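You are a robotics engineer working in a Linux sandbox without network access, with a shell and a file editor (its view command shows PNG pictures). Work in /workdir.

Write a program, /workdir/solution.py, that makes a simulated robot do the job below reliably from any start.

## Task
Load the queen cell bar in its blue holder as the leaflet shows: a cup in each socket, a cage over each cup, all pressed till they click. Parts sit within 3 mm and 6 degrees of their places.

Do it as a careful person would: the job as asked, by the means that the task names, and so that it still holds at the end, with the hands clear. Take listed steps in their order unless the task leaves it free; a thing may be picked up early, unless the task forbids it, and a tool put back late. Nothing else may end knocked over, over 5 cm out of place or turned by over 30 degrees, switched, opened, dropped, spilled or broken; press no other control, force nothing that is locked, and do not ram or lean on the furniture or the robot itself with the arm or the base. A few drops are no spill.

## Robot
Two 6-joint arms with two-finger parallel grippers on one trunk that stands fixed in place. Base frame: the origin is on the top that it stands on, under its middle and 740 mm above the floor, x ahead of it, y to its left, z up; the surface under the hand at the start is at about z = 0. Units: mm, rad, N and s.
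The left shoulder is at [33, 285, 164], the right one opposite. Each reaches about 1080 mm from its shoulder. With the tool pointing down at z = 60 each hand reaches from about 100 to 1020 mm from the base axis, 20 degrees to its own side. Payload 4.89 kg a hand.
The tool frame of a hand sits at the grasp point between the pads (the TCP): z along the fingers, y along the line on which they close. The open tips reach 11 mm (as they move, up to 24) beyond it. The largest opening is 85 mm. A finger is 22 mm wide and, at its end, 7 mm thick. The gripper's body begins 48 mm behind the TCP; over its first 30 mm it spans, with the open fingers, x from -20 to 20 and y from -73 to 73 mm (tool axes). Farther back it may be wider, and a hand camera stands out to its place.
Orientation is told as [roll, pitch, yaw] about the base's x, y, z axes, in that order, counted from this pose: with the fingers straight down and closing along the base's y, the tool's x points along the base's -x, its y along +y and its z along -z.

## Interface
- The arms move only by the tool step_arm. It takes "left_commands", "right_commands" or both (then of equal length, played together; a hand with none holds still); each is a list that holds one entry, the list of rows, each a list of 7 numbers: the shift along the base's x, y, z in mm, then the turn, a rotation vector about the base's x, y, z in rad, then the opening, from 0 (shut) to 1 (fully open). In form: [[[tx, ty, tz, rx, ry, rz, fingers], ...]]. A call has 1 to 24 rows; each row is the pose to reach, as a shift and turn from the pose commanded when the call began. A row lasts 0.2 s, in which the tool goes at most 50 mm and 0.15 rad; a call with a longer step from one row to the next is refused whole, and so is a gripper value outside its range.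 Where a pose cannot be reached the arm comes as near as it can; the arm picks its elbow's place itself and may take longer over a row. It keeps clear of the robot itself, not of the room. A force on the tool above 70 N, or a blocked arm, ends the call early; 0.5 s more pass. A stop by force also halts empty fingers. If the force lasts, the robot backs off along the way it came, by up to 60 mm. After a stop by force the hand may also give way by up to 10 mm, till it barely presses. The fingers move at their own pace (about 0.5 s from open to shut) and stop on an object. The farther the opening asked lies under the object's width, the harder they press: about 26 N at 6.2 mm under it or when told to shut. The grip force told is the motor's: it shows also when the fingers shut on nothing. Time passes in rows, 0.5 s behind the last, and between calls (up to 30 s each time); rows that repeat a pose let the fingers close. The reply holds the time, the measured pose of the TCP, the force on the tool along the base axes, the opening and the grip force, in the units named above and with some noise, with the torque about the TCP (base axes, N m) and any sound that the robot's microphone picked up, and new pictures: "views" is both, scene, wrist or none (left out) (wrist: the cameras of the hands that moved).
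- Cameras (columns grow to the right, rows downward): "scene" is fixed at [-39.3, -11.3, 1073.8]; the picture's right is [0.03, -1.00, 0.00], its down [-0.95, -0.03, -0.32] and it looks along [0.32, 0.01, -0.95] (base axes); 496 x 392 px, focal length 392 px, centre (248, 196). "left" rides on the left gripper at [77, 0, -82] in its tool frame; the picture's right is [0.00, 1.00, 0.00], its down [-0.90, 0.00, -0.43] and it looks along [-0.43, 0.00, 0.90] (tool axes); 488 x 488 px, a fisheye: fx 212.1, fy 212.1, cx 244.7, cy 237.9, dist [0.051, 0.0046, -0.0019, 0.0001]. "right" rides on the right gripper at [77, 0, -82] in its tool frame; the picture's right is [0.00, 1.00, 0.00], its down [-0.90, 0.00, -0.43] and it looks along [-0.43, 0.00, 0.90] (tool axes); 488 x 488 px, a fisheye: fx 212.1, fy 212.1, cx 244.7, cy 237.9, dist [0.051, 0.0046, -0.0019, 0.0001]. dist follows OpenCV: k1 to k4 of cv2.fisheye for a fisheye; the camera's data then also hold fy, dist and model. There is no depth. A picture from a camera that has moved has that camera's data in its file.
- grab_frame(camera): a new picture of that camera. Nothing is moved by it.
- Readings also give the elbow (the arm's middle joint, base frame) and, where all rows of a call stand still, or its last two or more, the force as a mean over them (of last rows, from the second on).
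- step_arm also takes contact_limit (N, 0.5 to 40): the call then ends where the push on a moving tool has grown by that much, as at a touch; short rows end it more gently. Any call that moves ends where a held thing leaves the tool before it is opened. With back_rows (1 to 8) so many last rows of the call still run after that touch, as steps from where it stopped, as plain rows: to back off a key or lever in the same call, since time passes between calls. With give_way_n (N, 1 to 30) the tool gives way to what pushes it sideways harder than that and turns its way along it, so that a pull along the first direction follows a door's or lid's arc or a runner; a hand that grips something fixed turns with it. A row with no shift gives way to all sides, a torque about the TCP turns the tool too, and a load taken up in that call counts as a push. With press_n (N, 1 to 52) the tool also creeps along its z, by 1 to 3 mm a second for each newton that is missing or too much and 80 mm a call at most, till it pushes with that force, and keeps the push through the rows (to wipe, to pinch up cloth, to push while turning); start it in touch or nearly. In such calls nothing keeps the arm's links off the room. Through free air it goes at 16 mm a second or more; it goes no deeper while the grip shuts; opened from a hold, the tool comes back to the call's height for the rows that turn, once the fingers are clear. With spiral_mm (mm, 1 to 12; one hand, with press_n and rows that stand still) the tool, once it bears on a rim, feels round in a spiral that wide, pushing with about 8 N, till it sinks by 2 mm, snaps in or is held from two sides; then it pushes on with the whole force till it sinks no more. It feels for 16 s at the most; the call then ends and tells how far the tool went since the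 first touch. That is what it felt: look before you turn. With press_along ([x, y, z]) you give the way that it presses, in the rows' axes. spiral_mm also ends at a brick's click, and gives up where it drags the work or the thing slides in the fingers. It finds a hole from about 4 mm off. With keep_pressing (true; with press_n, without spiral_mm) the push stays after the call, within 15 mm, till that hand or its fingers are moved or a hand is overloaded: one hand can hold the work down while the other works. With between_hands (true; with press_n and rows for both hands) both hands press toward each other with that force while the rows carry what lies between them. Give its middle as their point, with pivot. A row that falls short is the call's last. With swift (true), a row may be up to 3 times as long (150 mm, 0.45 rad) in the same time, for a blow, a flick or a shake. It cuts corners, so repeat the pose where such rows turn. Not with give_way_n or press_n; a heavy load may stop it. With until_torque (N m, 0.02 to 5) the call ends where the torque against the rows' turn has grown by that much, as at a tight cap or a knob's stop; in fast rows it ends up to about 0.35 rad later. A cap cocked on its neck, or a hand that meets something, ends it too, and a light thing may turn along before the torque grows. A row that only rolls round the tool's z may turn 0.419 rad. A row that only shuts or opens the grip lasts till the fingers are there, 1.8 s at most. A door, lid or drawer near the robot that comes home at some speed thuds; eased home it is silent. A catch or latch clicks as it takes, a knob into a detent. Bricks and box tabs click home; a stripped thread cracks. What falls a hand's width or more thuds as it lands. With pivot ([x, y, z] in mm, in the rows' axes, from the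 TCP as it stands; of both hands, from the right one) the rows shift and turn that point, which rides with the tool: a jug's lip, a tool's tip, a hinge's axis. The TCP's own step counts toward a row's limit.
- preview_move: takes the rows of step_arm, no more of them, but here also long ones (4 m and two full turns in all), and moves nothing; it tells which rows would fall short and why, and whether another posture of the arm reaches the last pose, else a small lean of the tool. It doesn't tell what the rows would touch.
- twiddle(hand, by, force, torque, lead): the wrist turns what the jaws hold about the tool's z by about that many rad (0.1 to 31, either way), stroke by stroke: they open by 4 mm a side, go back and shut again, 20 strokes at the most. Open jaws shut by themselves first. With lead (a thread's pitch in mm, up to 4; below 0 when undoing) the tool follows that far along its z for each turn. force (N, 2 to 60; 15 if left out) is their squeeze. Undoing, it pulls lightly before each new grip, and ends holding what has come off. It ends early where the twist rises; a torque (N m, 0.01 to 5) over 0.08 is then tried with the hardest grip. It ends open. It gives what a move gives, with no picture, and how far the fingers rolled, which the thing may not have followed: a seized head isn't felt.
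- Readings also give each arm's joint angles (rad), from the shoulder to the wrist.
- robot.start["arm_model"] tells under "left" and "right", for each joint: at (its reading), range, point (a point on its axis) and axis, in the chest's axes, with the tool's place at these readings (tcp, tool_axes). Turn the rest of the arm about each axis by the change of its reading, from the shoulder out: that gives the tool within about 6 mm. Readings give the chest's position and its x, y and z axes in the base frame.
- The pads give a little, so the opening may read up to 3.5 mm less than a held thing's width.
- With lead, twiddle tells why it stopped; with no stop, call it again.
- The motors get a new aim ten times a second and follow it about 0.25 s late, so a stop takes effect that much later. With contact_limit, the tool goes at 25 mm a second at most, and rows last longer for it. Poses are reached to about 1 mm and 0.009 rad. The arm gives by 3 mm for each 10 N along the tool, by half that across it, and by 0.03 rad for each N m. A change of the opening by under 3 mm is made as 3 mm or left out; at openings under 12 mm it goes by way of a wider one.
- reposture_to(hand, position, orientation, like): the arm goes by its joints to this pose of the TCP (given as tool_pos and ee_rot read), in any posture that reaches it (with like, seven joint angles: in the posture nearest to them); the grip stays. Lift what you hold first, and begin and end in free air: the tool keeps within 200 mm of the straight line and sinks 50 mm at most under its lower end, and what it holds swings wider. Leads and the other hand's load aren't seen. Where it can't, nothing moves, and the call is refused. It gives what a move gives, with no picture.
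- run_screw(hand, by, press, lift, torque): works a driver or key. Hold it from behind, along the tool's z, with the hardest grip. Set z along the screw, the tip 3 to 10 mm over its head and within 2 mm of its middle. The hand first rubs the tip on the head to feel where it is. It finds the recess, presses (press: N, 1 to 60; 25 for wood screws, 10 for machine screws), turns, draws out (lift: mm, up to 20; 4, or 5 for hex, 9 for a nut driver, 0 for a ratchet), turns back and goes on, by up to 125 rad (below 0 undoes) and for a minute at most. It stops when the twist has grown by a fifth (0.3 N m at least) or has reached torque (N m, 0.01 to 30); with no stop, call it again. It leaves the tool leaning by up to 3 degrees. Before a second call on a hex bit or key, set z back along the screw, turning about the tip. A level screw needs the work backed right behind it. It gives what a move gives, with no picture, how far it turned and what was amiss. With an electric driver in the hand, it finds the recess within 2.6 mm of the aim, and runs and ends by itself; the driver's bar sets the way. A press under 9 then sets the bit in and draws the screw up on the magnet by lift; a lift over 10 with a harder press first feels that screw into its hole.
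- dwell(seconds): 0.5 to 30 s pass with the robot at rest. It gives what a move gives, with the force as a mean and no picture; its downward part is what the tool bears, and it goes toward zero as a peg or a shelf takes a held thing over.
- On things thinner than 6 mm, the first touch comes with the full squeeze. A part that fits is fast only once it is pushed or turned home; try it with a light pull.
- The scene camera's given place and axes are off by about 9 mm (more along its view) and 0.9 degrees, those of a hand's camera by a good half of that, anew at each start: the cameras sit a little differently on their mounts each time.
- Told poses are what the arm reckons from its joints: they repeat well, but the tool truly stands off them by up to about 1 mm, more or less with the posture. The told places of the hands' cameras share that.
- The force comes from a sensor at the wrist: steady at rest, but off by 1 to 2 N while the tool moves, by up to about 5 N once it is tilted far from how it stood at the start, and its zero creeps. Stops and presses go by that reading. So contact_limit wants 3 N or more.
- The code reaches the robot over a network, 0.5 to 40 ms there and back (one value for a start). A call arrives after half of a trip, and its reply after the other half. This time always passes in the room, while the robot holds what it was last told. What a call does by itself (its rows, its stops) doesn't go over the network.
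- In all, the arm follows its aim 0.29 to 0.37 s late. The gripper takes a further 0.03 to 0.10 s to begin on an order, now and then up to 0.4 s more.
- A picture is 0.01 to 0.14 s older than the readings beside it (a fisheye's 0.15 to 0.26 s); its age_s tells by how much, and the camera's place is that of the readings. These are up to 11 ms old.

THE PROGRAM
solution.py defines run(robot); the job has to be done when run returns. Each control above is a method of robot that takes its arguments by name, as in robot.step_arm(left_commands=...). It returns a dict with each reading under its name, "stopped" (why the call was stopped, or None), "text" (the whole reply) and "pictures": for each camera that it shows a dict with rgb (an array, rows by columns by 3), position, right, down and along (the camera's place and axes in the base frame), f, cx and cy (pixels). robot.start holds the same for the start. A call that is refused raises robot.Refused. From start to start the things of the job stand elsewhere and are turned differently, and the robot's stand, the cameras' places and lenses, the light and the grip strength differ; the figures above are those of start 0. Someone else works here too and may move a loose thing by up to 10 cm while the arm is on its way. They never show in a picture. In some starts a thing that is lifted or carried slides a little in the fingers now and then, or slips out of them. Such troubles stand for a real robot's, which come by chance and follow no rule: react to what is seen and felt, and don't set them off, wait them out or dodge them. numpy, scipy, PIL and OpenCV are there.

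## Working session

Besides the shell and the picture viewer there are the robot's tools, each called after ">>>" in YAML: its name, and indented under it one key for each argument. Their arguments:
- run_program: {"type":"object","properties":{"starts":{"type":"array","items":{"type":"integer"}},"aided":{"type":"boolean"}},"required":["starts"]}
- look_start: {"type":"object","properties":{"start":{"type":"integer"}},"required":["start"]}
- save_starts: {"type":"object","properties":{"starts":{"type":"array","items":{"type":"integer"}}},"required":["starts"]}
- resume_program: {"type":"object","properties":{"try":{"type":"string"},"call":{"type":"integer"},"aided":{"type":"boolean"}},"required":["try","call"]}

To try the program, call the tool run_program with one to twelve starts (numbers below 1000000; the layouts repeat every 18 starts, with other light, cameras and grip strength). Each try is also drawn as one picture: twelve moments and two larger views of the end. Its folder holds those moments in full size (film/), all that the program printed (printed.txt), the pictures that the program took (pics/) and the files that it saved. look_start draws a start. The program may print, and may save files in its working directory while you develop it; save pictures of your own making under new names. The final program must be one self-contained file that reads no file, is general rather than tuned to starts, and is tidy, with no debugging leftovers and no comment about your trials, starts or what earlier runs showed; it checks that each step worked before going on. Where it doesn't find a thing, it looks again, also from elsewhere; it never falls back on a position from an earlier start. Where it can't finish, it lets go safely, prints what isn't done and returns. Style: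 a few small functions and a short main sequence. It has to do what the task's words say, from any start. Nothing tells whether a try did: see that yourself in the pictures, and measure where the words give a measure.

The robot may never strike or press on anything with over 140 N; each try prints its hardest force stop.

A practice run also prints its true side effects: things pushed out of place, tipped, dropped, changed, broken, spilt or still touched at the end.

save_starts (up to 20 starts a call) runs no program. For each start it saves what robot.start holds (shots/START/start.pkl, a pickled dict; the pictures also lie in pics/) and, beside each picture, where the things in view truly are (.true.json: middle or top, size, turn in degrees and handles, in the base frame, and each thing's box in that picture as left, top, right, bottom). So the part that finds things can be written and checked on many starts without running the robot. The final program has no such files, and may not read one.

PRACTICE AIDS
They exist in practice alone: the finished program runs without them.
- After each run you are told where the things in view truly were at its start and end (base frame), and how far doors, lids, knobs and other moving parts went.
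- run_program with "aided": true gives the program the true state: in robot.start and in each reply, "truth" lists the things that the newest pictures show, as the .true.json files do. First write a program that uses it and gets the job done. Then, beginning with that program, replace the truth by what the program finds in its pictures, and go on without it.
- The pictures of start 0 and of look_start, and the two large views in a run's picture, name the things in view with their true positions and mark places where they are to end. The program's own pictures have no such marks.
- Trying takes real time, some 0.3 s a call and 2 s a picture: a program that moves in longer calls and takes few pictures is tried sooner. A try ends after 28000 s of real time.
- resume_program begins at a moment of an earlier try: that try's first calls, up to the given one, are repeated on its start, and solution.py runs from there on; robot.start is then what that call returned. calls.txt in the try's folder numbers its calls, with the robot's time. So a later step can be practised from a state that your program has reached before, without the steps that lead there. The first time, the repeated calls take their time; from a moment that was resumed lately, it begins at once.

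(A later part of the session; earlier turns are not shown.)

View /workdir/v/a.png

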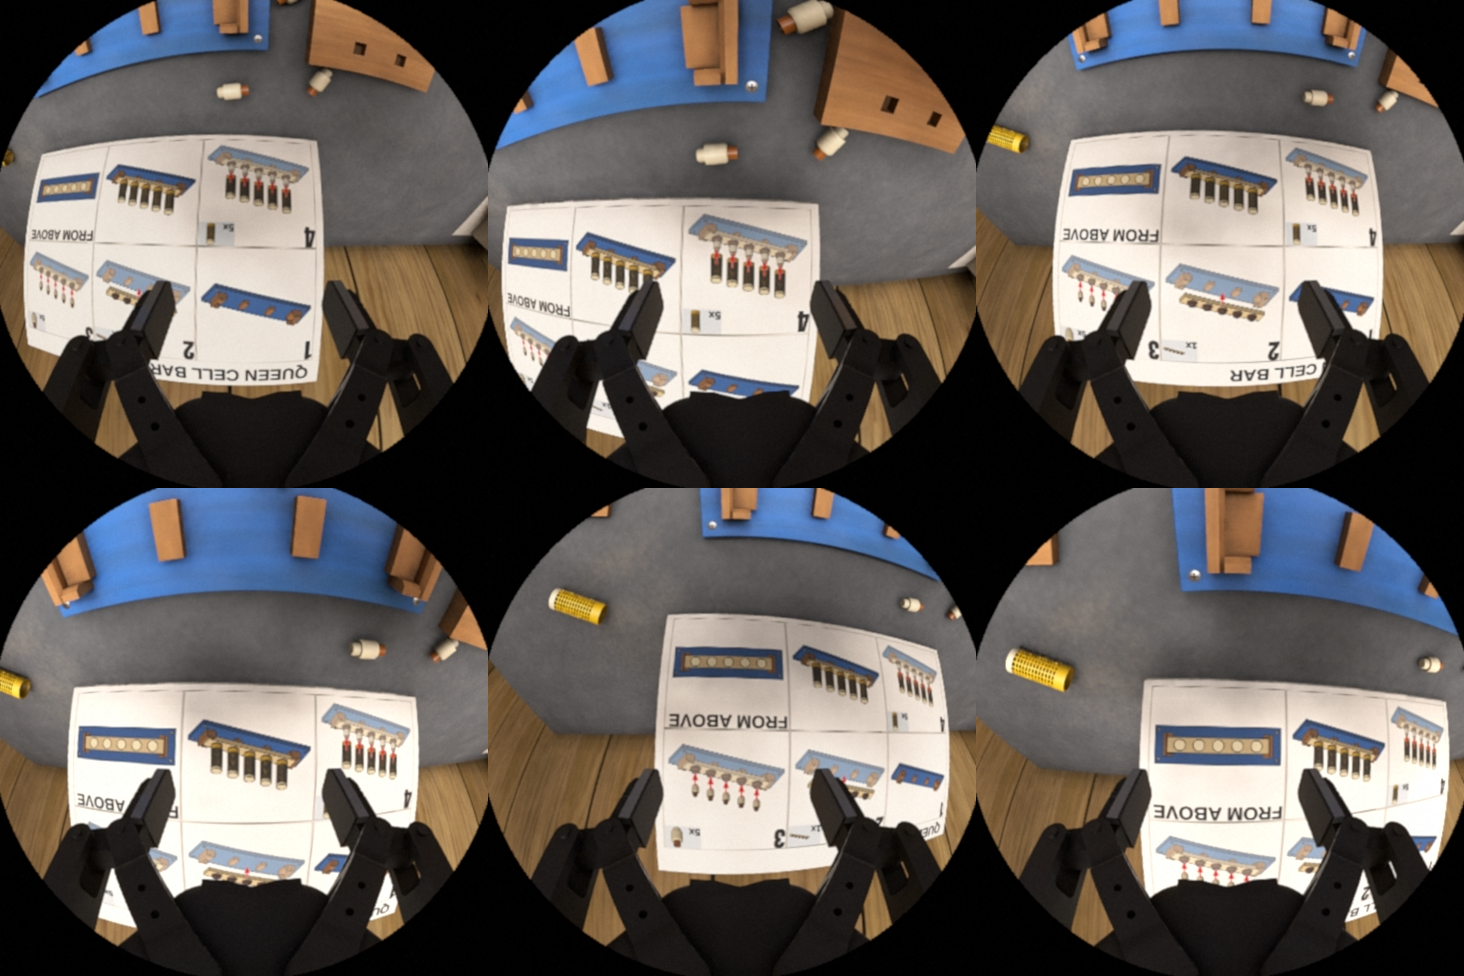

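View /workdir/runs/003_start0/film.png

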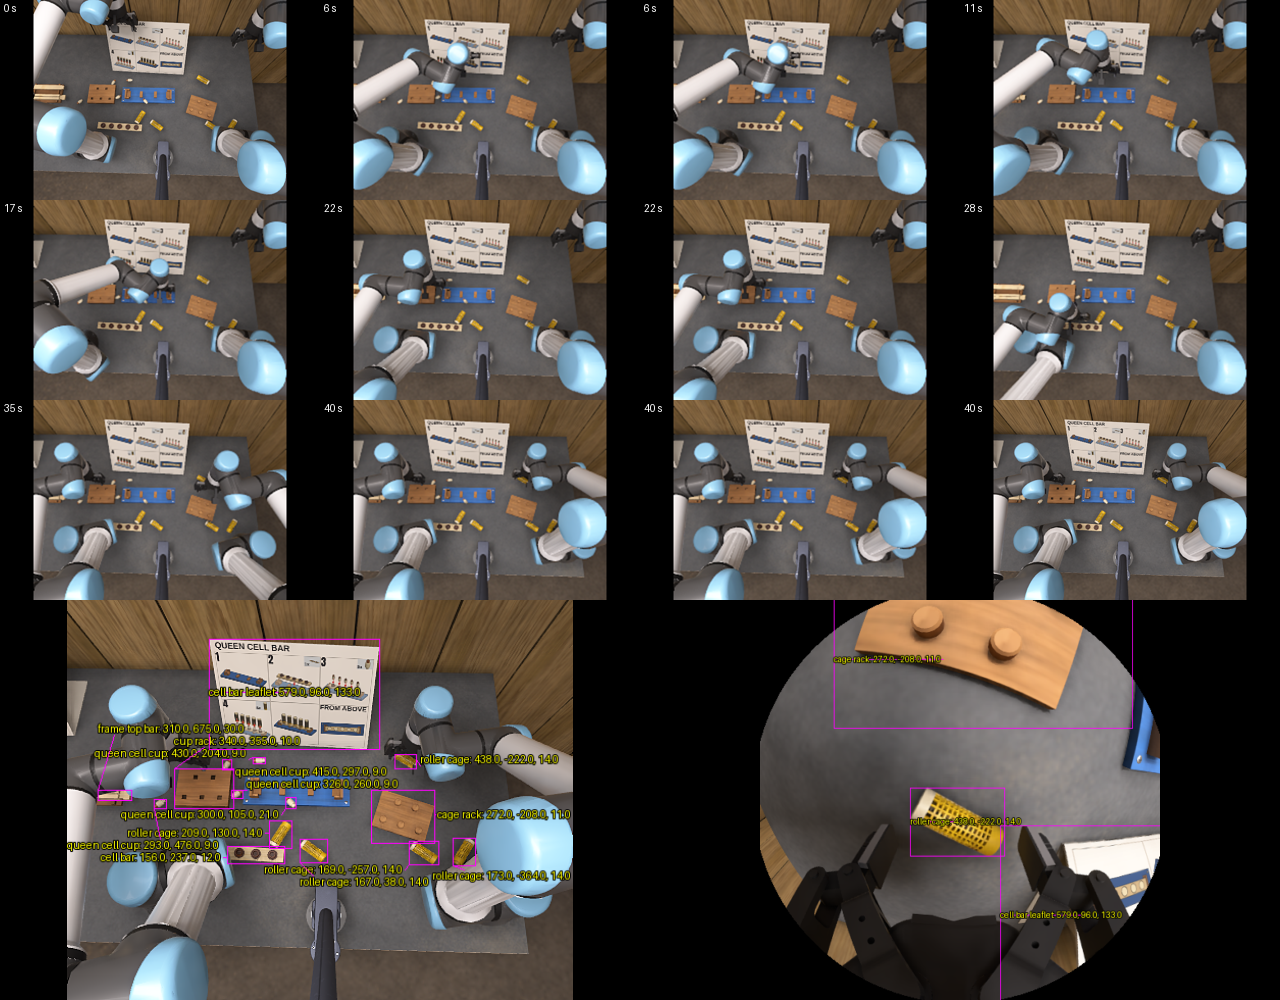

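```bash
cd /workdir; python3 -c "
from PIL import Image
import glob
P='runs/003_start0/pics/'
im=Image.new('RGB',(1500,1000))
a=Image.open(P+'005_left.png').crop((10,190,340,410)).rotate(180).resize((750,500),Image.BICUBIC); im.paste(a,(0,0))
a=Image.open(P+'012_left.png').crop((160,100,490,400)).rotate(180).resize((750,680),Image.BICUBIC); im.paste(a,(750,0))
a=Image.open(P+'008_left.png').crop((80,170,410,390)).rotate(180).resize((750,500),Image.BICUBIC); im.paste(a,(0,500))
im.save('v/a.png')
fs=sorted(glob.glob(P+'*.png'))
fs=[f for f in fs if '000_' not in f][6:]
im=Image.new('RGB',(488*3,488*3))
for i in range(8): im.paste(Image.open(fs[i]),((i%3)*488,(i//3)*488))
im.save('v/b.png')
"
```

```text
(no output)
```

View /workdir/v/a.png

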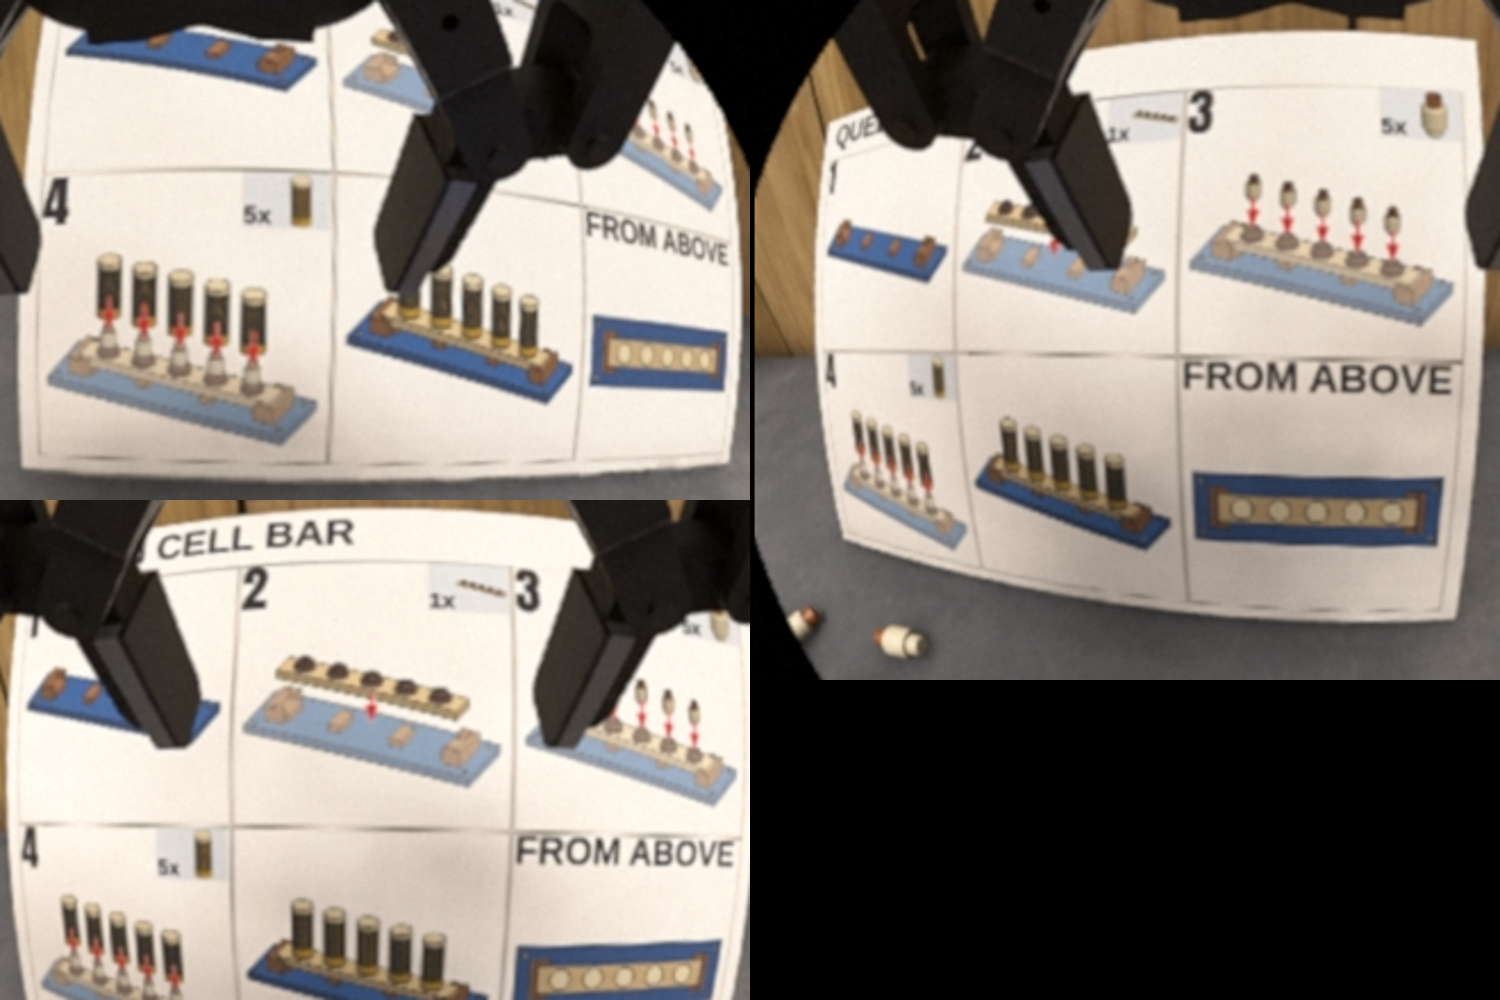

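View /workdir/v/b.png

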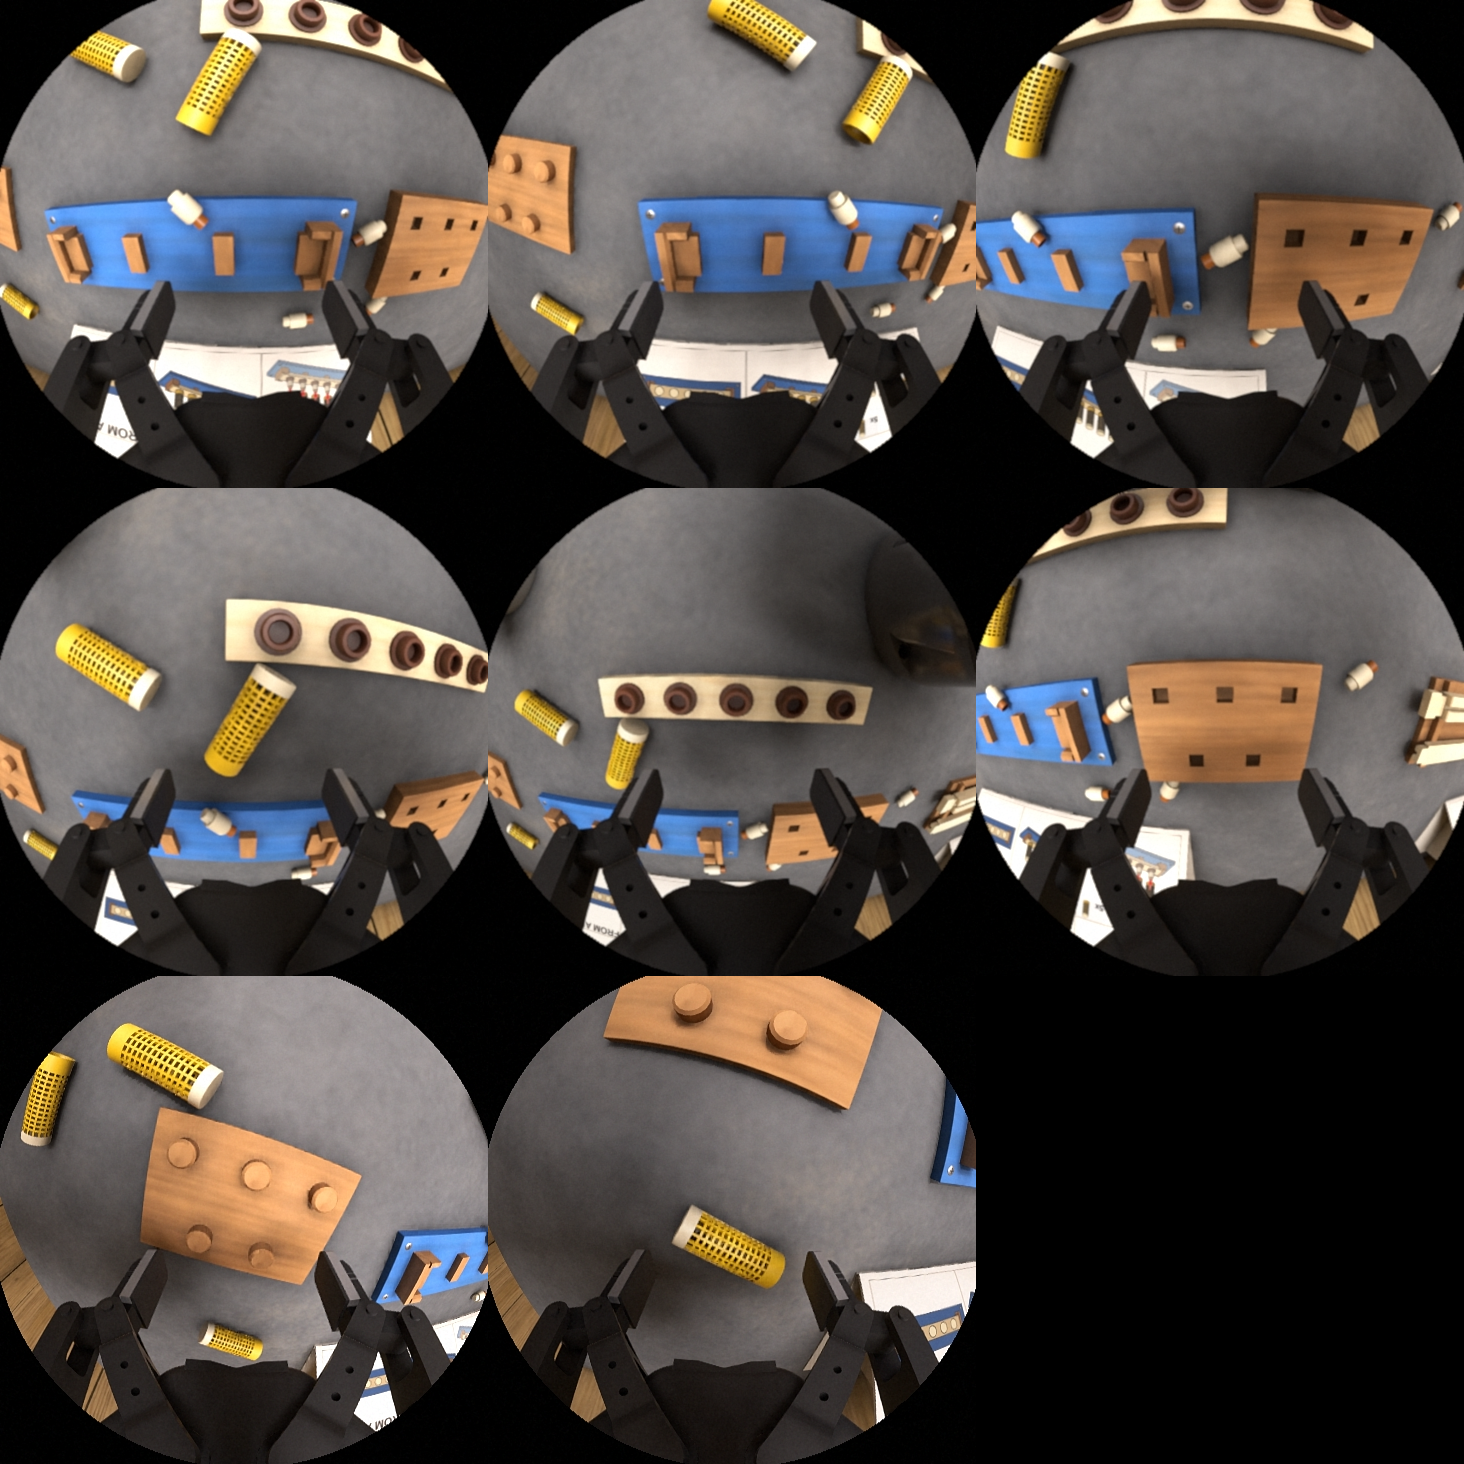

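```bash
cd /workdir; cat > lib0.py <<'E'
import numpy as np, pickle
from scipy.spatial.transform import Rotation as Rot
R0=np.diag([-1.,1,-1])
def rpy(r,p,y): return Rot.from_euler('xyz',[r,p,y]).as_matrix()@R0
SH=[]
class Arm:
    def __init__(s,robot,side):
        s.r=robot; s.side=side; s.read(robot.start); s.g=min(1,robot.start[side+'_grip_width']/85)
    def read(s,d):
        s.last=d; s.p=np.array(d[s.side+'_tool_pos']); s.R=rpy(*d[s.side+'_ee_rot']); s.w=d[s.side+'_grip_width']; s.f=np.array(d[s.side+'_contact_force'])
    def rows(s,rows,**kw):
        out=s.r.step_arm(**{s.side+'_commands':[[[float(x) for x in r] for r in rows]]},**kw); s.read(out)
        ex=[l for l in out['text'].split('\n') if not (l.startswith(('left_','right_','time','chest','left joints','right joints')))]
        if ex or out['stopped']: print('   !!',out['stopped'],ex)
        return out
    def go(s,p,R=None,g=None,v=45,w=0.14,hold=0,**kw):
        p=np.array(p,float); R=s.R if R is None else R; g=s.g if g is None else g
        for _ in range(3):
            d=p-s.p; rv=Rot.from_matrix(R@s.R.T).as_rotvec()
            n=int(max(1,np.ceil(np.linalg.norm(d)/v),np.ceil(np.linalg.norm(rv)/w)))
            m=min(n,24-hold)
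            rows=[[*(d*(i+1)/n),*(rv*(i+1)/n),g] for i in range(m)]
            out=s.rows(rows+rows[-1:]*hold,**kw); s.g=g
            if out['stopped'] or m==n: return out
    def shot(s,tag=''):
        o=s.r.grab_frame(camera=s.side)
        SH.append(dict(tag=tag,side=s.side,pic=o['pictures'][s.side],p=s.p.copy(),R=s.R.copy(),w=s.w,q=s.last[s.side+'_joint angles'],truth=o.get('truth')))
        pickle.dump(SH,open('shots.pkl','wb'))
        return SH[-1]
def camR(yaw,tilt):
    """camera looks down tilted by tilt toward heading yaw"""
    return Rot.from_euler('z',yaw).as_matrix()@rpy(0,0.4445-tilt,0)
def view(A,target,dist,yaw,tilt,tag='',g=None):
    R=camR(yaw,tilt); al=R@np.array([-0.43,0,0.903]); c=np.array(target)-al*dist
    p=c-R@np.array([77,0,-82.])
    A.go(p,R,g=g,hold=2); print(tag,np.round(p),A.p); return A.shot(tag)
E
cat lib0.py > solution.py; cat >> solution.py <<'E'
def run(robot):
    L=Arm(robot,'left'); Rr=Arm(robot,'right')
    L.go([380,190,347])
    H=[340,90,12]
    for yaw,dist,tilt,t in [(0,260,0,H),(0,170,0,H),(0.8,200,0.1,H),(1.57,220,0.2,H),(1.57,260,0.0,[340,150,12]),(0.0,200,0.5,H),(-0.8,200,0.1,H),(-1.57,220,0.2,H),(-1.57,160,0.3,H),(-2.3,220,0.1,H)]:
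        view(L,t,dist,yaw,tilt,'holder')
    L.go([340,200,200],camR(-1,0))
    view(L,[335,205,30],110,-1.57,0.0,'endL')
    view(L,[335,205,30],120,0,0.0,'endL')
    L.go(L.p+[0,0,50])
    view(L,[335,-25,30],120,0,0.0,'endR')
    view(L,[335,-25,30],130,-1.57,0.5,'endR')
    L.go(L.p+[0,0,50])
    view(L,[430,204,9],125,0,0.0,'cup',g=1)
    L.go(L.p+[0,0,80])
    view(L,[209,130,14],125,-0.5,0.0,'cage')
    L.go(L.p+[0,0,80])
    view(L,[155,170,20],120,-1.57,0.0,'bar')
    L.go([300,100,220],camR(-2,0.3))
    view(L,[60,0,50],300,-2.6,0.6,'pole')
    L.go([350,200,300],camR(-1,0.3))
    L.go([400,400,300],camR(0,0.3))
    Rr.go([350,-100,300])
    for yaw,dist,tilt,t in [(0,260,0,H),(0,170,0,H),(0.8,200,0.1,H),(1.57,220,0.2,H),(2.3,220,0.1,H),(0.0,200,0.5,H),(-0.8,200,0.1,H),(-1.57,220,0.2,H)]:
        view(Rr,t,dist,yaw,tilt,'holder')
    Rr.go([300,100,200],camR(0.5,0.3))
    view(Rr,[156,200,20],130,1.57,0.3,'bar')
    view(Rr,[156,200,20],120,1.57,0.7,'bar')
    Rr.go([250,100,200],camR(1.57,0.3))
    view(Rr,[235,115,14],110,2.6,0.9,'cageend')
E
```

```text
(no output)
```

>>> run_program:
  starts: [0]
  aided: true

```text
start 0: the program ran to its end; ended at 93 s after 70 calls; force stops 0; side effects: none; picture: runs/004_start0/film.png
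truly, at the start (base frame, mm): cell bar middle [156.0, 237.0, 12.0], turned 88.0 degrees; queen cell cup middle [326.0, 260.0, 9.0], turned -59.0 degrees; roller cage middle [209.0, 130.0, 14.0], turned -30.0 degrees; queen cell cup middle [430.0, 204.0, 9.0], turned 94.0 degrees; roller cage middle [169.0, -257.0, 14.0], turned -124.0 degrees; queen cell cup middle [300.0, 105.0, 21.0], turned -46.0 degrees; roller cage middle [167.0, 38.0, 14.0], turned -125.0 degrees; queen cell cup middle [293.0, 476.0, 9.0], turned 130.0 degrees; roller cage middle [438.0, -222.0, 14.0], turned 58.0 degrees; queen cell cup middle [415.0, 297.0, 9.0], turned -29.0 degrees; roller cage middle [173.0, -364.0, 14.0], turned -123.0 degrees; cell bar leaflet middle [579.0, 96.0, 133.0], turned -93.0 degrees; cage rack middle [272.0, -208.0, 11.0], turned -108.0 degrees; cup rack middle [340.0, 355.0, 10.0], turned -90.0 degrees
truly, at the end (base frame, mm): cell bar middle [155.0, 237.0, 12.0], turned 87.0 degrees; queen cell cup middle [326.0, 260.0, 9.0], turned -59.0 degrees; roller cage middle [207.0, 128.0, 14.0], turned -120.0 degrees; queen cell cup middle [430.0, 204.0, 9.0], turned 94.0 degrees; roller cage middle [169.0, -257.0, 14.0], turned -124.0 degrees; queen cell cup middle [300.0, 105.0, 21.0], turned -46.0 degrees; roller cage middle [167.0, 38.0, 14.0], turned -125.0 degrees; queen cell cup middle [293.0, 476.0, 9.0], turned 130.0 degrees; roller cage middle [438.0, -222.0, 14.0], turned 58.0 degrees; queen cell cup middle [415.0, 297.0, 9.0], turned -29.0 degrees; roller cage middle [173.0, -364.0, 14.0], turned -123.0 degrees; cup rack middle [340.0, 355.0, 10.0], turned -90.0 degrees; cage rack middle [272.0, -208.0, 11.0], turned -108.0 degrees; cell bar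 leaflet middle [593.0, 102.0, 133.0], turned -95.0 degrees; frame bottom bar middle [370.0, 675.0, 25.0], turned -90.0 degrees; frame top bar middle [310.0, 675.0, 30.0], turned -90.0 degrees
holder [374.  90. 165.] [373.8  90.1 164.4]
holder [374.  90.  75.] [375.1  89.5  75.7]
holder [357. 108. 108.] [357.5 107.6 107. ]
holder [340. 101. 129.] [339.9 101.5 130. ]
holder [340. 184. 165.] [339.3 184.4 164.9]
holder [326.  90. 110.] [325.8  90.3 109.6]
holder [357.  72. 108.] [356.8  71.8 108. ]
holder [340.  79. 129.] [340.6  79.2 129.3]
holder [340.  73.  73.] [340.3  72.7  73.2]
holder [325.  73. 128.] [324.5  72.9 127.3]
endL [335. 171.  33.] [334.9 170.8  33.1]
endL [369. 205.  43.] [369.9 204.9  42.7]
endR [369. -25.  43.] [369.5 -25.6  42.6]
endR [335. -44.  67.] [334.7 -43.4  66.5]
cup [464. 204.  27.] [464.1 204.   27.1]
cage [239. 114.  32.] [238.4 113.5  31. ]
bar [155. 136.  33.] [158.4 132.3  39.2]
pole [129.  42. 229.] [128.9  41.6 228.5]
holder [374.  90. 165.] [373.9  90.3 164.9]
holder [374.  90.  75.] [374.4  89.3  75. ]
holder [357. 108. 108.] [357.7 108.3 108. ]
holder [340. 101. 129.] [339.5 101.3 130. ]
holder [325. 107. 128.] [325.1 106.7 127.8]
holder [326.  90. 110.] [325.2  90.  109.8]
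holder [357.  72. 108.] [357.8  72.9 107.7]
holder [340.  79. 129.] [339.8  78.7 129. ]
   !! None ['right hand out of reach, approached as far as the arm can: row 6 (row 6: the arm would meet the other arm; short by 33.0 mm and 0.14 rad)']
bar [156. 226.  52.] [211.7 177.2 109. ]
   !! None ['right hand out of reach, approached as far as the arm can: row 1 (row 1: the arm would meet the other arm; short by 18.0 mm and 0.122 rad)']
bar [156. 218.  52.] [211.7 177.2 108.9]
cageend [219. 125.  43.] [218.9 124.9  42.5]
```

```bash
cd /workdir; cp runs/004_start0/shots.pkl geo0.pkl; cat > mont.py <<'E'
import numpy as np, cv2
from PIL import Image
def mont(ims,cols,fn,scale=1):
    h=max(i.shape[0] for i in ims); w=max(i.shape[1] for i in ims)
    rows=(len(ims)+cols-1)//cols
    out=np.zeros((rows*h,cols*w,3),np.uint8)
    for k,i in enumerate(ims):
        if i.ndim==2: i=np.dstack([i]*3)
        out[(k//cols)*h:(k//cols)*h+i.shape[0],(k%cols)*w:(k%cols)*w+i.shape[1]]=i
    if scale!=1: out=cv2.resize(out,None,fx=scale,fy=scale,interpolation=cv2.INTER_CUBIC if scale>1 else cv2.INTER_AREA)
    Image.fromarray(out).save(fn)
E
python3 -c "
import pickle,numpy as np
from mont import mont
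S=pickle.load(open('geo0.pkl','rb'))
np.set_printoptions(precision=4,suppress=True)
for i,s in enumerate(S):
    c=s['pic']; Rc=np.array([c['right'],c['down'],c['along']]).T
    if i%3==0: print(i,s['tag'],s['side'],np.round(s['R'].T@(c['position']-s['p']),2),np.round((s['R'].T@Rc).T.ravel(),3))
mont([S[i]['pic']['rgb'] for i in (10,11,13,14,15,16,17,26,28)],3,'v/a.png')
"
```

```text
0 holder left [ 78.4   -0.73 -80.48] [-0.001  1.    -0.001 -0.902 -0.001 -0.432 -0.432  0.     0.902]
3 holder left [ 77.34   1.74 -80.87] [-0.001  1.     0.001 -0.903 -0.    -0.429 -0.429 -0.001  0.903]
6 holder left [ 77.33  -1.56 -80.63] [ 0.001  1.     0.001 -0.902  0.002 -0.432 -0.432 -0.     0.902]
9 holder left [ 75.45  -0.86 -81.58] [ 0.001  1.    -0.001 -0.902  0.    -0.431 -0.431  0.001  0.902]
12 endR left [ 77.99  -0.65 -80.56] [ 0.001  1.     0.002 -0.902  0.001 -0.431 -0.431 -0.001  0.902]
15 cage left [ 77.73  -1.33 -80.52] [-0.001  1.     0.    -0.902 -0.001 -0.433 -0.433 -0.     0.902]
18 holder right [ 76.45   0.43 -81.27] [-0.001  1.     0.002 -0.902  0.    -0.432 -0.432 -0.002  0.902]
21 holder right [ 76.42  -0.18 -81.35] [-0.001  1.     0.002 -0.903  0.    -0.429 -0.429 -0.002  0.903]
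24 holder right [ 77.01   0.3  -81.4 ] [ 0.     1.    -0.    -0.902  0.    -0.433 -0.433  0.     0.902]
27 bar right [ 76.7   -0.09 -81.44] [ 0.001  1.     0.002 -0.903  0.002 -0.43  -0.43  -0.001  0.903]
```

View /workdir/v/a.png

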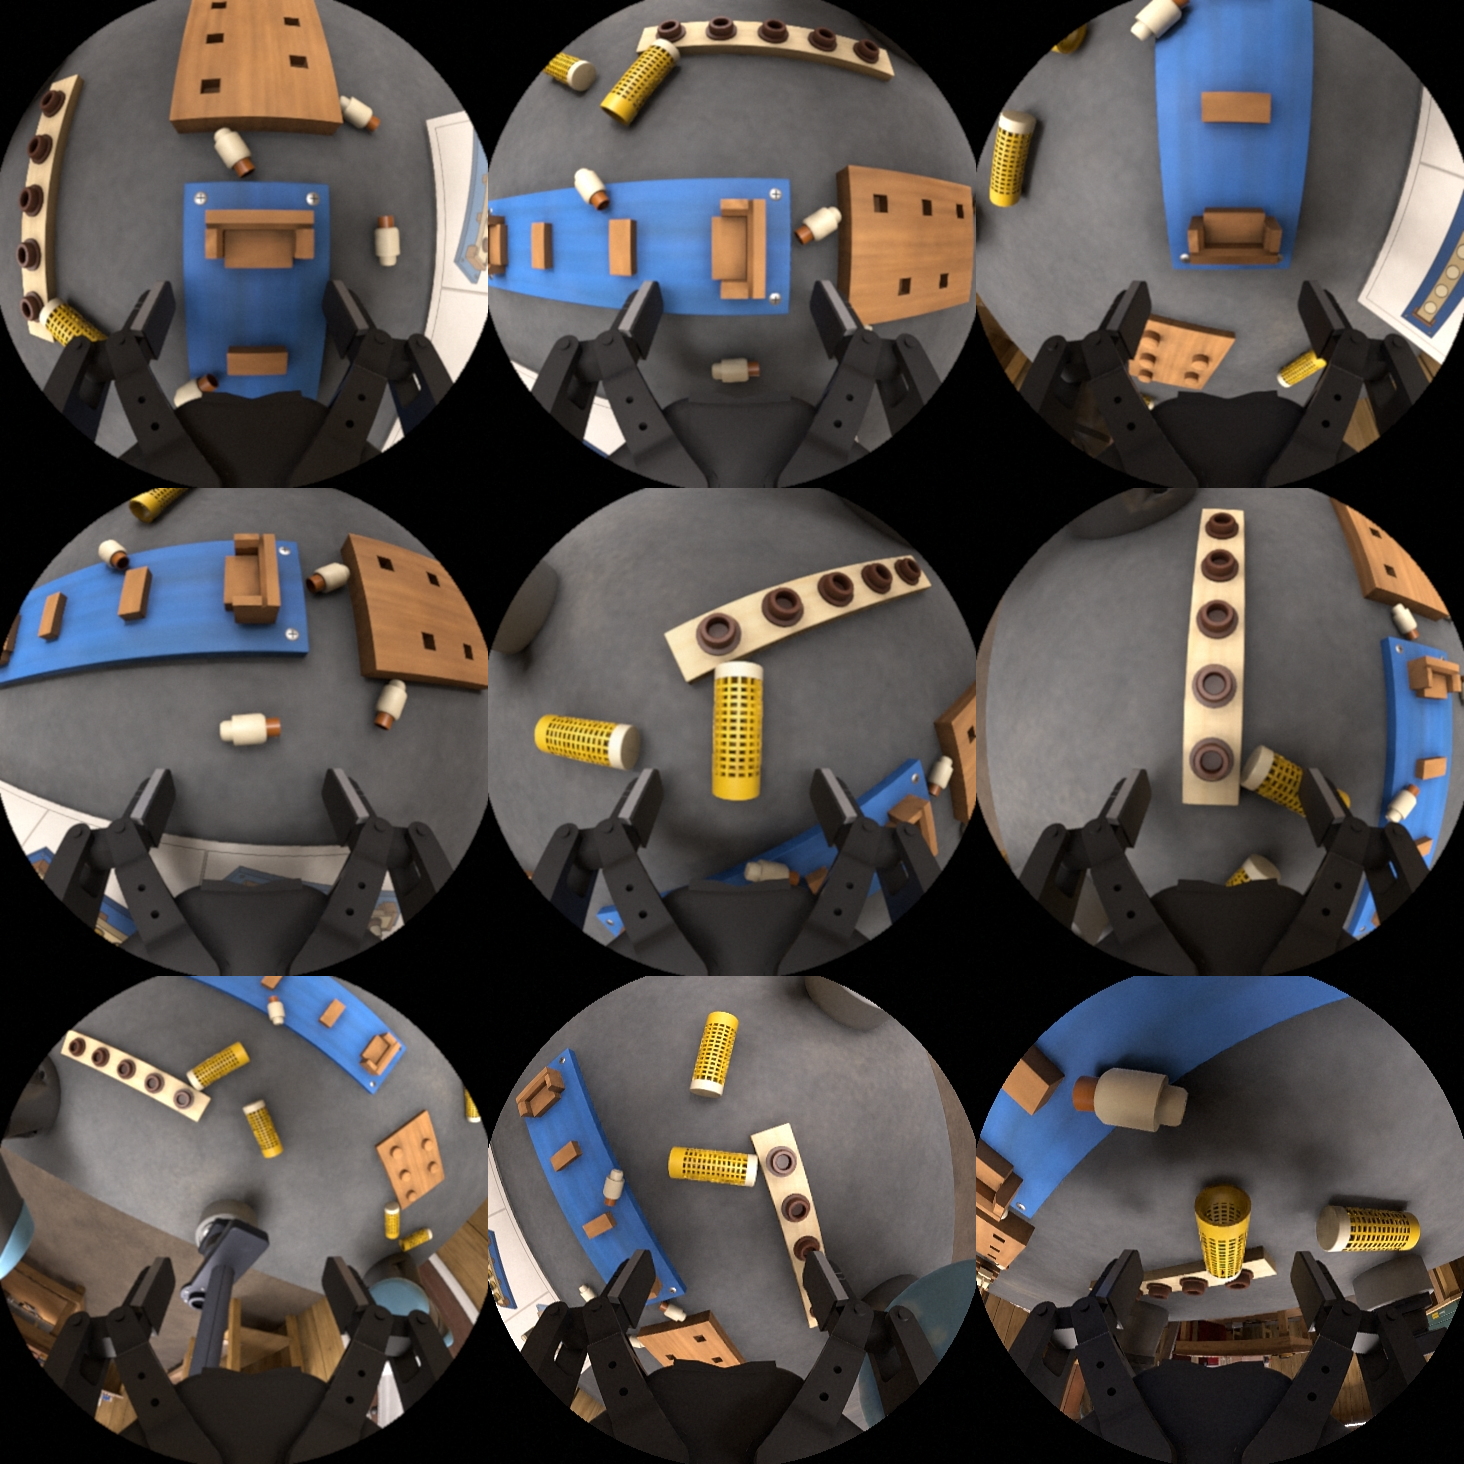

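```bash
cd /workdir; cat > ba0.py <<'E'
import pickle,numpy as np,cv2
from scipy.spatial.transform import Rotation as Rot
from scipy.optimize import least_squares
from scipy import ndimage as ndi
np.set_printoptions(precision=3,suppress=True,linewidth=160)
S=pickle.load(open('geo0.pkl','rb'))
def proj(c,pos,Rc,P):
    q=(np.atleast_2d(P)-pos)@Rc; r=np.hypot(q[:,0],q[:,1])+1e-9; t=np.arctan2(r,q[:,2]); k=c['dist']
    d=t*(1+k[0]*t**2+k[1]*t**4+k[2]*t**6+k[3]*t**8)/r
    return np.c_[c['f']*d*q[:,0]+c['cx'],c['fy']*d*q[:,1]+c['cy']]
def told(s):
    c=s['pic']; return c['position'],np.array([c['right'],c['down'],c['along']]).T
def screws(s):
    im=s['pic']['rgb'].astype(float); b=(im[...,2]-im[...,0])/(im[...,2]+im[...,0]+20)
    m=b>0.2; holes=ndi.binary_fill_holes(m)&~m
    lab,n=ndi.label(holes); out=[]
    for i,sl in enumerate(ndi.find_objects(lab)):
        mm=lab==i+1
        if not 6<mm.sum()<200: continue
        if abs(np.median(b[mm]))>0.15: continue
        d=ndi.binary_dilation(mm,iterations=2); ring=ndi.binary_dilation(d,iterations=1)&~d
        diff=im[...,2]-im[...,0]; bg=np.median(diff[ring]); w=np.clip((bg-diff)/bg,0,1)*d
        y,x=ndi.center_of_mass(w); out.append((x,y))
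    return np.array(out).reshape(-1,2)
if __name__=='__main__':
    P0=np.array([[300,-60,13],[380,-60,13],[300,232,13],[380,232,13.]])
    obs=[]
    for i,s in enumerate(S):
        pos,Rc=told(s); d=screws(s)
        if not len(d): continue
        uv=proj(s['pic'],pos,Rc,P0)
        for j in range(4):
            e=np.linalg.norm(d-uv[j],axis=1)
            if e.min()<28: obs.append((i,j,d[e.argmin()]))
    print(len(obs))
    Rm=np.array([[0,1,0],[-0.9026,0,-0.4305],[-0.4305,0,0.9026]]).T
    for mode in('told','tool'):
      for side in('left','right'):
        ob=[o for o in obs if S[o[0]]['side']==side]
        def cam(s,x):
            pos,Rc=told(s)
            if mode=='tool': pos=s['p']+s['R']@np.array([77,0,-82.])
            return pos+Rc@x[:3],Rc@Rot.from_rotvec(x[3:6]).as_matrix()
        def res(x):
            P=x[6:].reshape(4,3)
            return np.concatenate([proj(S[i]['pic'],*cam(S[i],x),P[j])[0]-uv for i,j,uv in ob])
        r=least_squares(res,np.r_[np.zeros(6),P0.ravel()],loss='soft_l1',f_scale=0.3,x_scale=np.r_[1,1,1,.01,.01,.01,np.ones(12)])
        print(mode,side,len(ob),'med',np.median(abs(r.fun)),'rms',r.fun.std(),r.x[:3],np.degrees(r.x[3:6])); print(r.x[6:].reshape(4,3).ravel())
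        pickle.dump(r.x,open(f'cal0_{mode}_{side}.pkl','wb'))
    for s in S: print(s['side'][0],s['p'],s['pic']['position']-s['p']-s['R']@np.array([77,0,-82.]))
E
python3 ba0.py
```

```text
21
told left 14 med 0.08640266118972306 rms 0.1883972501116719 [-1.47  -1.289  4.474] [ 0.014 -0.247  0.094]
[305.101 -50.188  10.84  386.275 -57.695 -34.332 304.769 229.596  10.693 372.467 229.504  10.745]
told right 7 med 0.025201665606751078 rms 0.032930784045643084 [-23.238 -29.743  61.572] [0.143 1.747 1.636]
[289.425 -36.975 -18.37  380.    -60.     13.    295.353 184.356 -17.718 380.    232.     13.   ]
tool left 14 med 0.07410195645968543 rms 0.17796629553572932 [-1.392 -1.137  4.619] [ 0.041 -0.225  0.053]
[306.836 -49.431  11.791 376.153 -50.163   5.639 306.501 230.103  11.528 374.318 230.176  11.131]
tool right 7 med 0.01055242765841058 rms 0.04044435436115728 [ -8.669 -10.845  29.428] [0.211 0.546 0.351]
[297.9   -42.817   1.65  380.    -60.     13.    300.698 209.228  -0.293 380.    232.     13.   ]
l [373.8  90.1 164.4] [-1.919 -0.73  -0.761]
l [375.1  89.5  75.7] [-2.011 -0.404 -1.027]
l [357.5 107.6 107. ] [-1.899 -0.31  -1.075]
l [339.9 101.5 130. ] [-1.746 -0.593 -1.018]
l [339.3 184.4 164.9] [-1.641 -0.533 -1.129]
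l [325.8  90.3 109.6] [-1.578 -0.364 -0.898]
l [356.8  71.8 108. ] [-1.659 -0.537 -1.174]
l [340.6  79.2 129.3] [-1.567 -0.719 -1.101]
l [340.3  72.7  73.2] [-1.707 -0.712 -1.007]
l [324.5  72.9 127.3] [-1.517 -0.408 -0.92 ]
l [334.9 170.8  33.1] [-1.606 -0.703 -0.859]
l [369.9 204.9  42.7] [-1.697 -0.299 -0.859]
l [369.5 -25.6  42.6] [-1.521 -0.647 -0.861]
l [334.7 -43.4  66.5] [-1.791 -1.013 -1.124]
l [464.1 204.   27.1] [-1.978 -0.552 -0.955]
l [238.4 113.5  31. ] [-1.77  -0.551 -1.026]
l [158.4 132.3  39.2] [-1.527 -0.358 -0.777]
l [128.9  41.6 228.5] [-1.624 -0.496 -0.995]
r [373.9  90.3 164.9] [ 0.175  0.428 -0.895]
r [374.4  89.3  75. ] [-0.161  0.646 -0.387]
r [357.7 108.3 108. ] [ 0.251  0.445 -0.364]
r [339.5 101.3 130. ] [ 0.179  0.409 -0.773]
r [325.1 106.7 127.8] [ 0.217  0.754 -0.487]
r [325.2  90.  109.8] [ 0.169  0.1   -0.662]
r [357.8  72.9 107.7] [ 0.064  0.363 -0.565]
r [339.8  78.7 129. ] [ 0.089  0.389 -0.528]
r [211.7 177.2 109. ] [ 0.047  0.21  -0.494]
r [211.7 177.2 108.9] [ 0.165  0.159 -0.594]
r [218.9 124.9  42.5] [-0.238  0.494 -0.607]
```

```bash
cd /workdir; sed -i 's/P0=np.array(.*/P0=np.array([[306,-50,12],[374,-50,12],[306,230,12],[374,230,12.]])/; s/e.min()<28/e.min()<15/; /for s in S: print/d' ba0.py; python3 ba0.py; python3 -c "
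import pickle,numpy as np
from mont import mont
from ba0 import *
ims=[]
for i in (0,1,3,10,18,21):
    s=S[i]; im=s['pic']['rgb']; P0=np.array([[306,-50,12],[374,-50,12],[306,230,12],[374,230,12.]])
    for u,v in proj(s['pic'],*told(s),P0).astype(int):
        ims.append(cv2.resize(np.pad(im,((40,40),(40,40),(0,0)))[np.clip(v,0,480)+20:np.clip(v,0,480)+60,np.clip(u,0,480)+20:np.clip(u,0,480)+60],None,fx=4,fy=4,interpolation=cv2.INTER_NEAREST))
mont(ims,8,'v/a.png')
"
```

```text
21
told left 14 med 0.08640238854580673 rms 0.18839731751358713 [-1.47  -1.289  4.474] [ 0.014 -0.247  0.094]
[305.101 -50.188  10.84  373.192 -50.208   9.427 304.769 229.596  10.693 372.467 229.504  10.745]
told right 7 med 0.025201004955029305 rms 0.03293078875827697 [-23.237 -29.738  61.565] [0.143 1.747 1.636]
[289.422 -36.973 -18.358 374.    -50.     12.    295.356 184.357 -17.711 374.    230.     12.   ]
tool left 14 med 0.07410135739797852 rms 0.17796612136276813 [-1.392 -1.137  4.619] [ 0.041 -0.225  0.053]
[306.836 -49.431  11.791 367.131 -45.013  35.857 306.501 230.103  11.528 374.318 230.176  11.131]
tool right 7 med 0.010556377396682137 rms 0.04044439193698842 [ -8.649 -10.789  29.35 ] [0.213 0.542 0.355]
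[297.897 -42.817   1.736 374.    -50.     12.    300.726 209.261  -0.234 374.    230.     12.   ]
```

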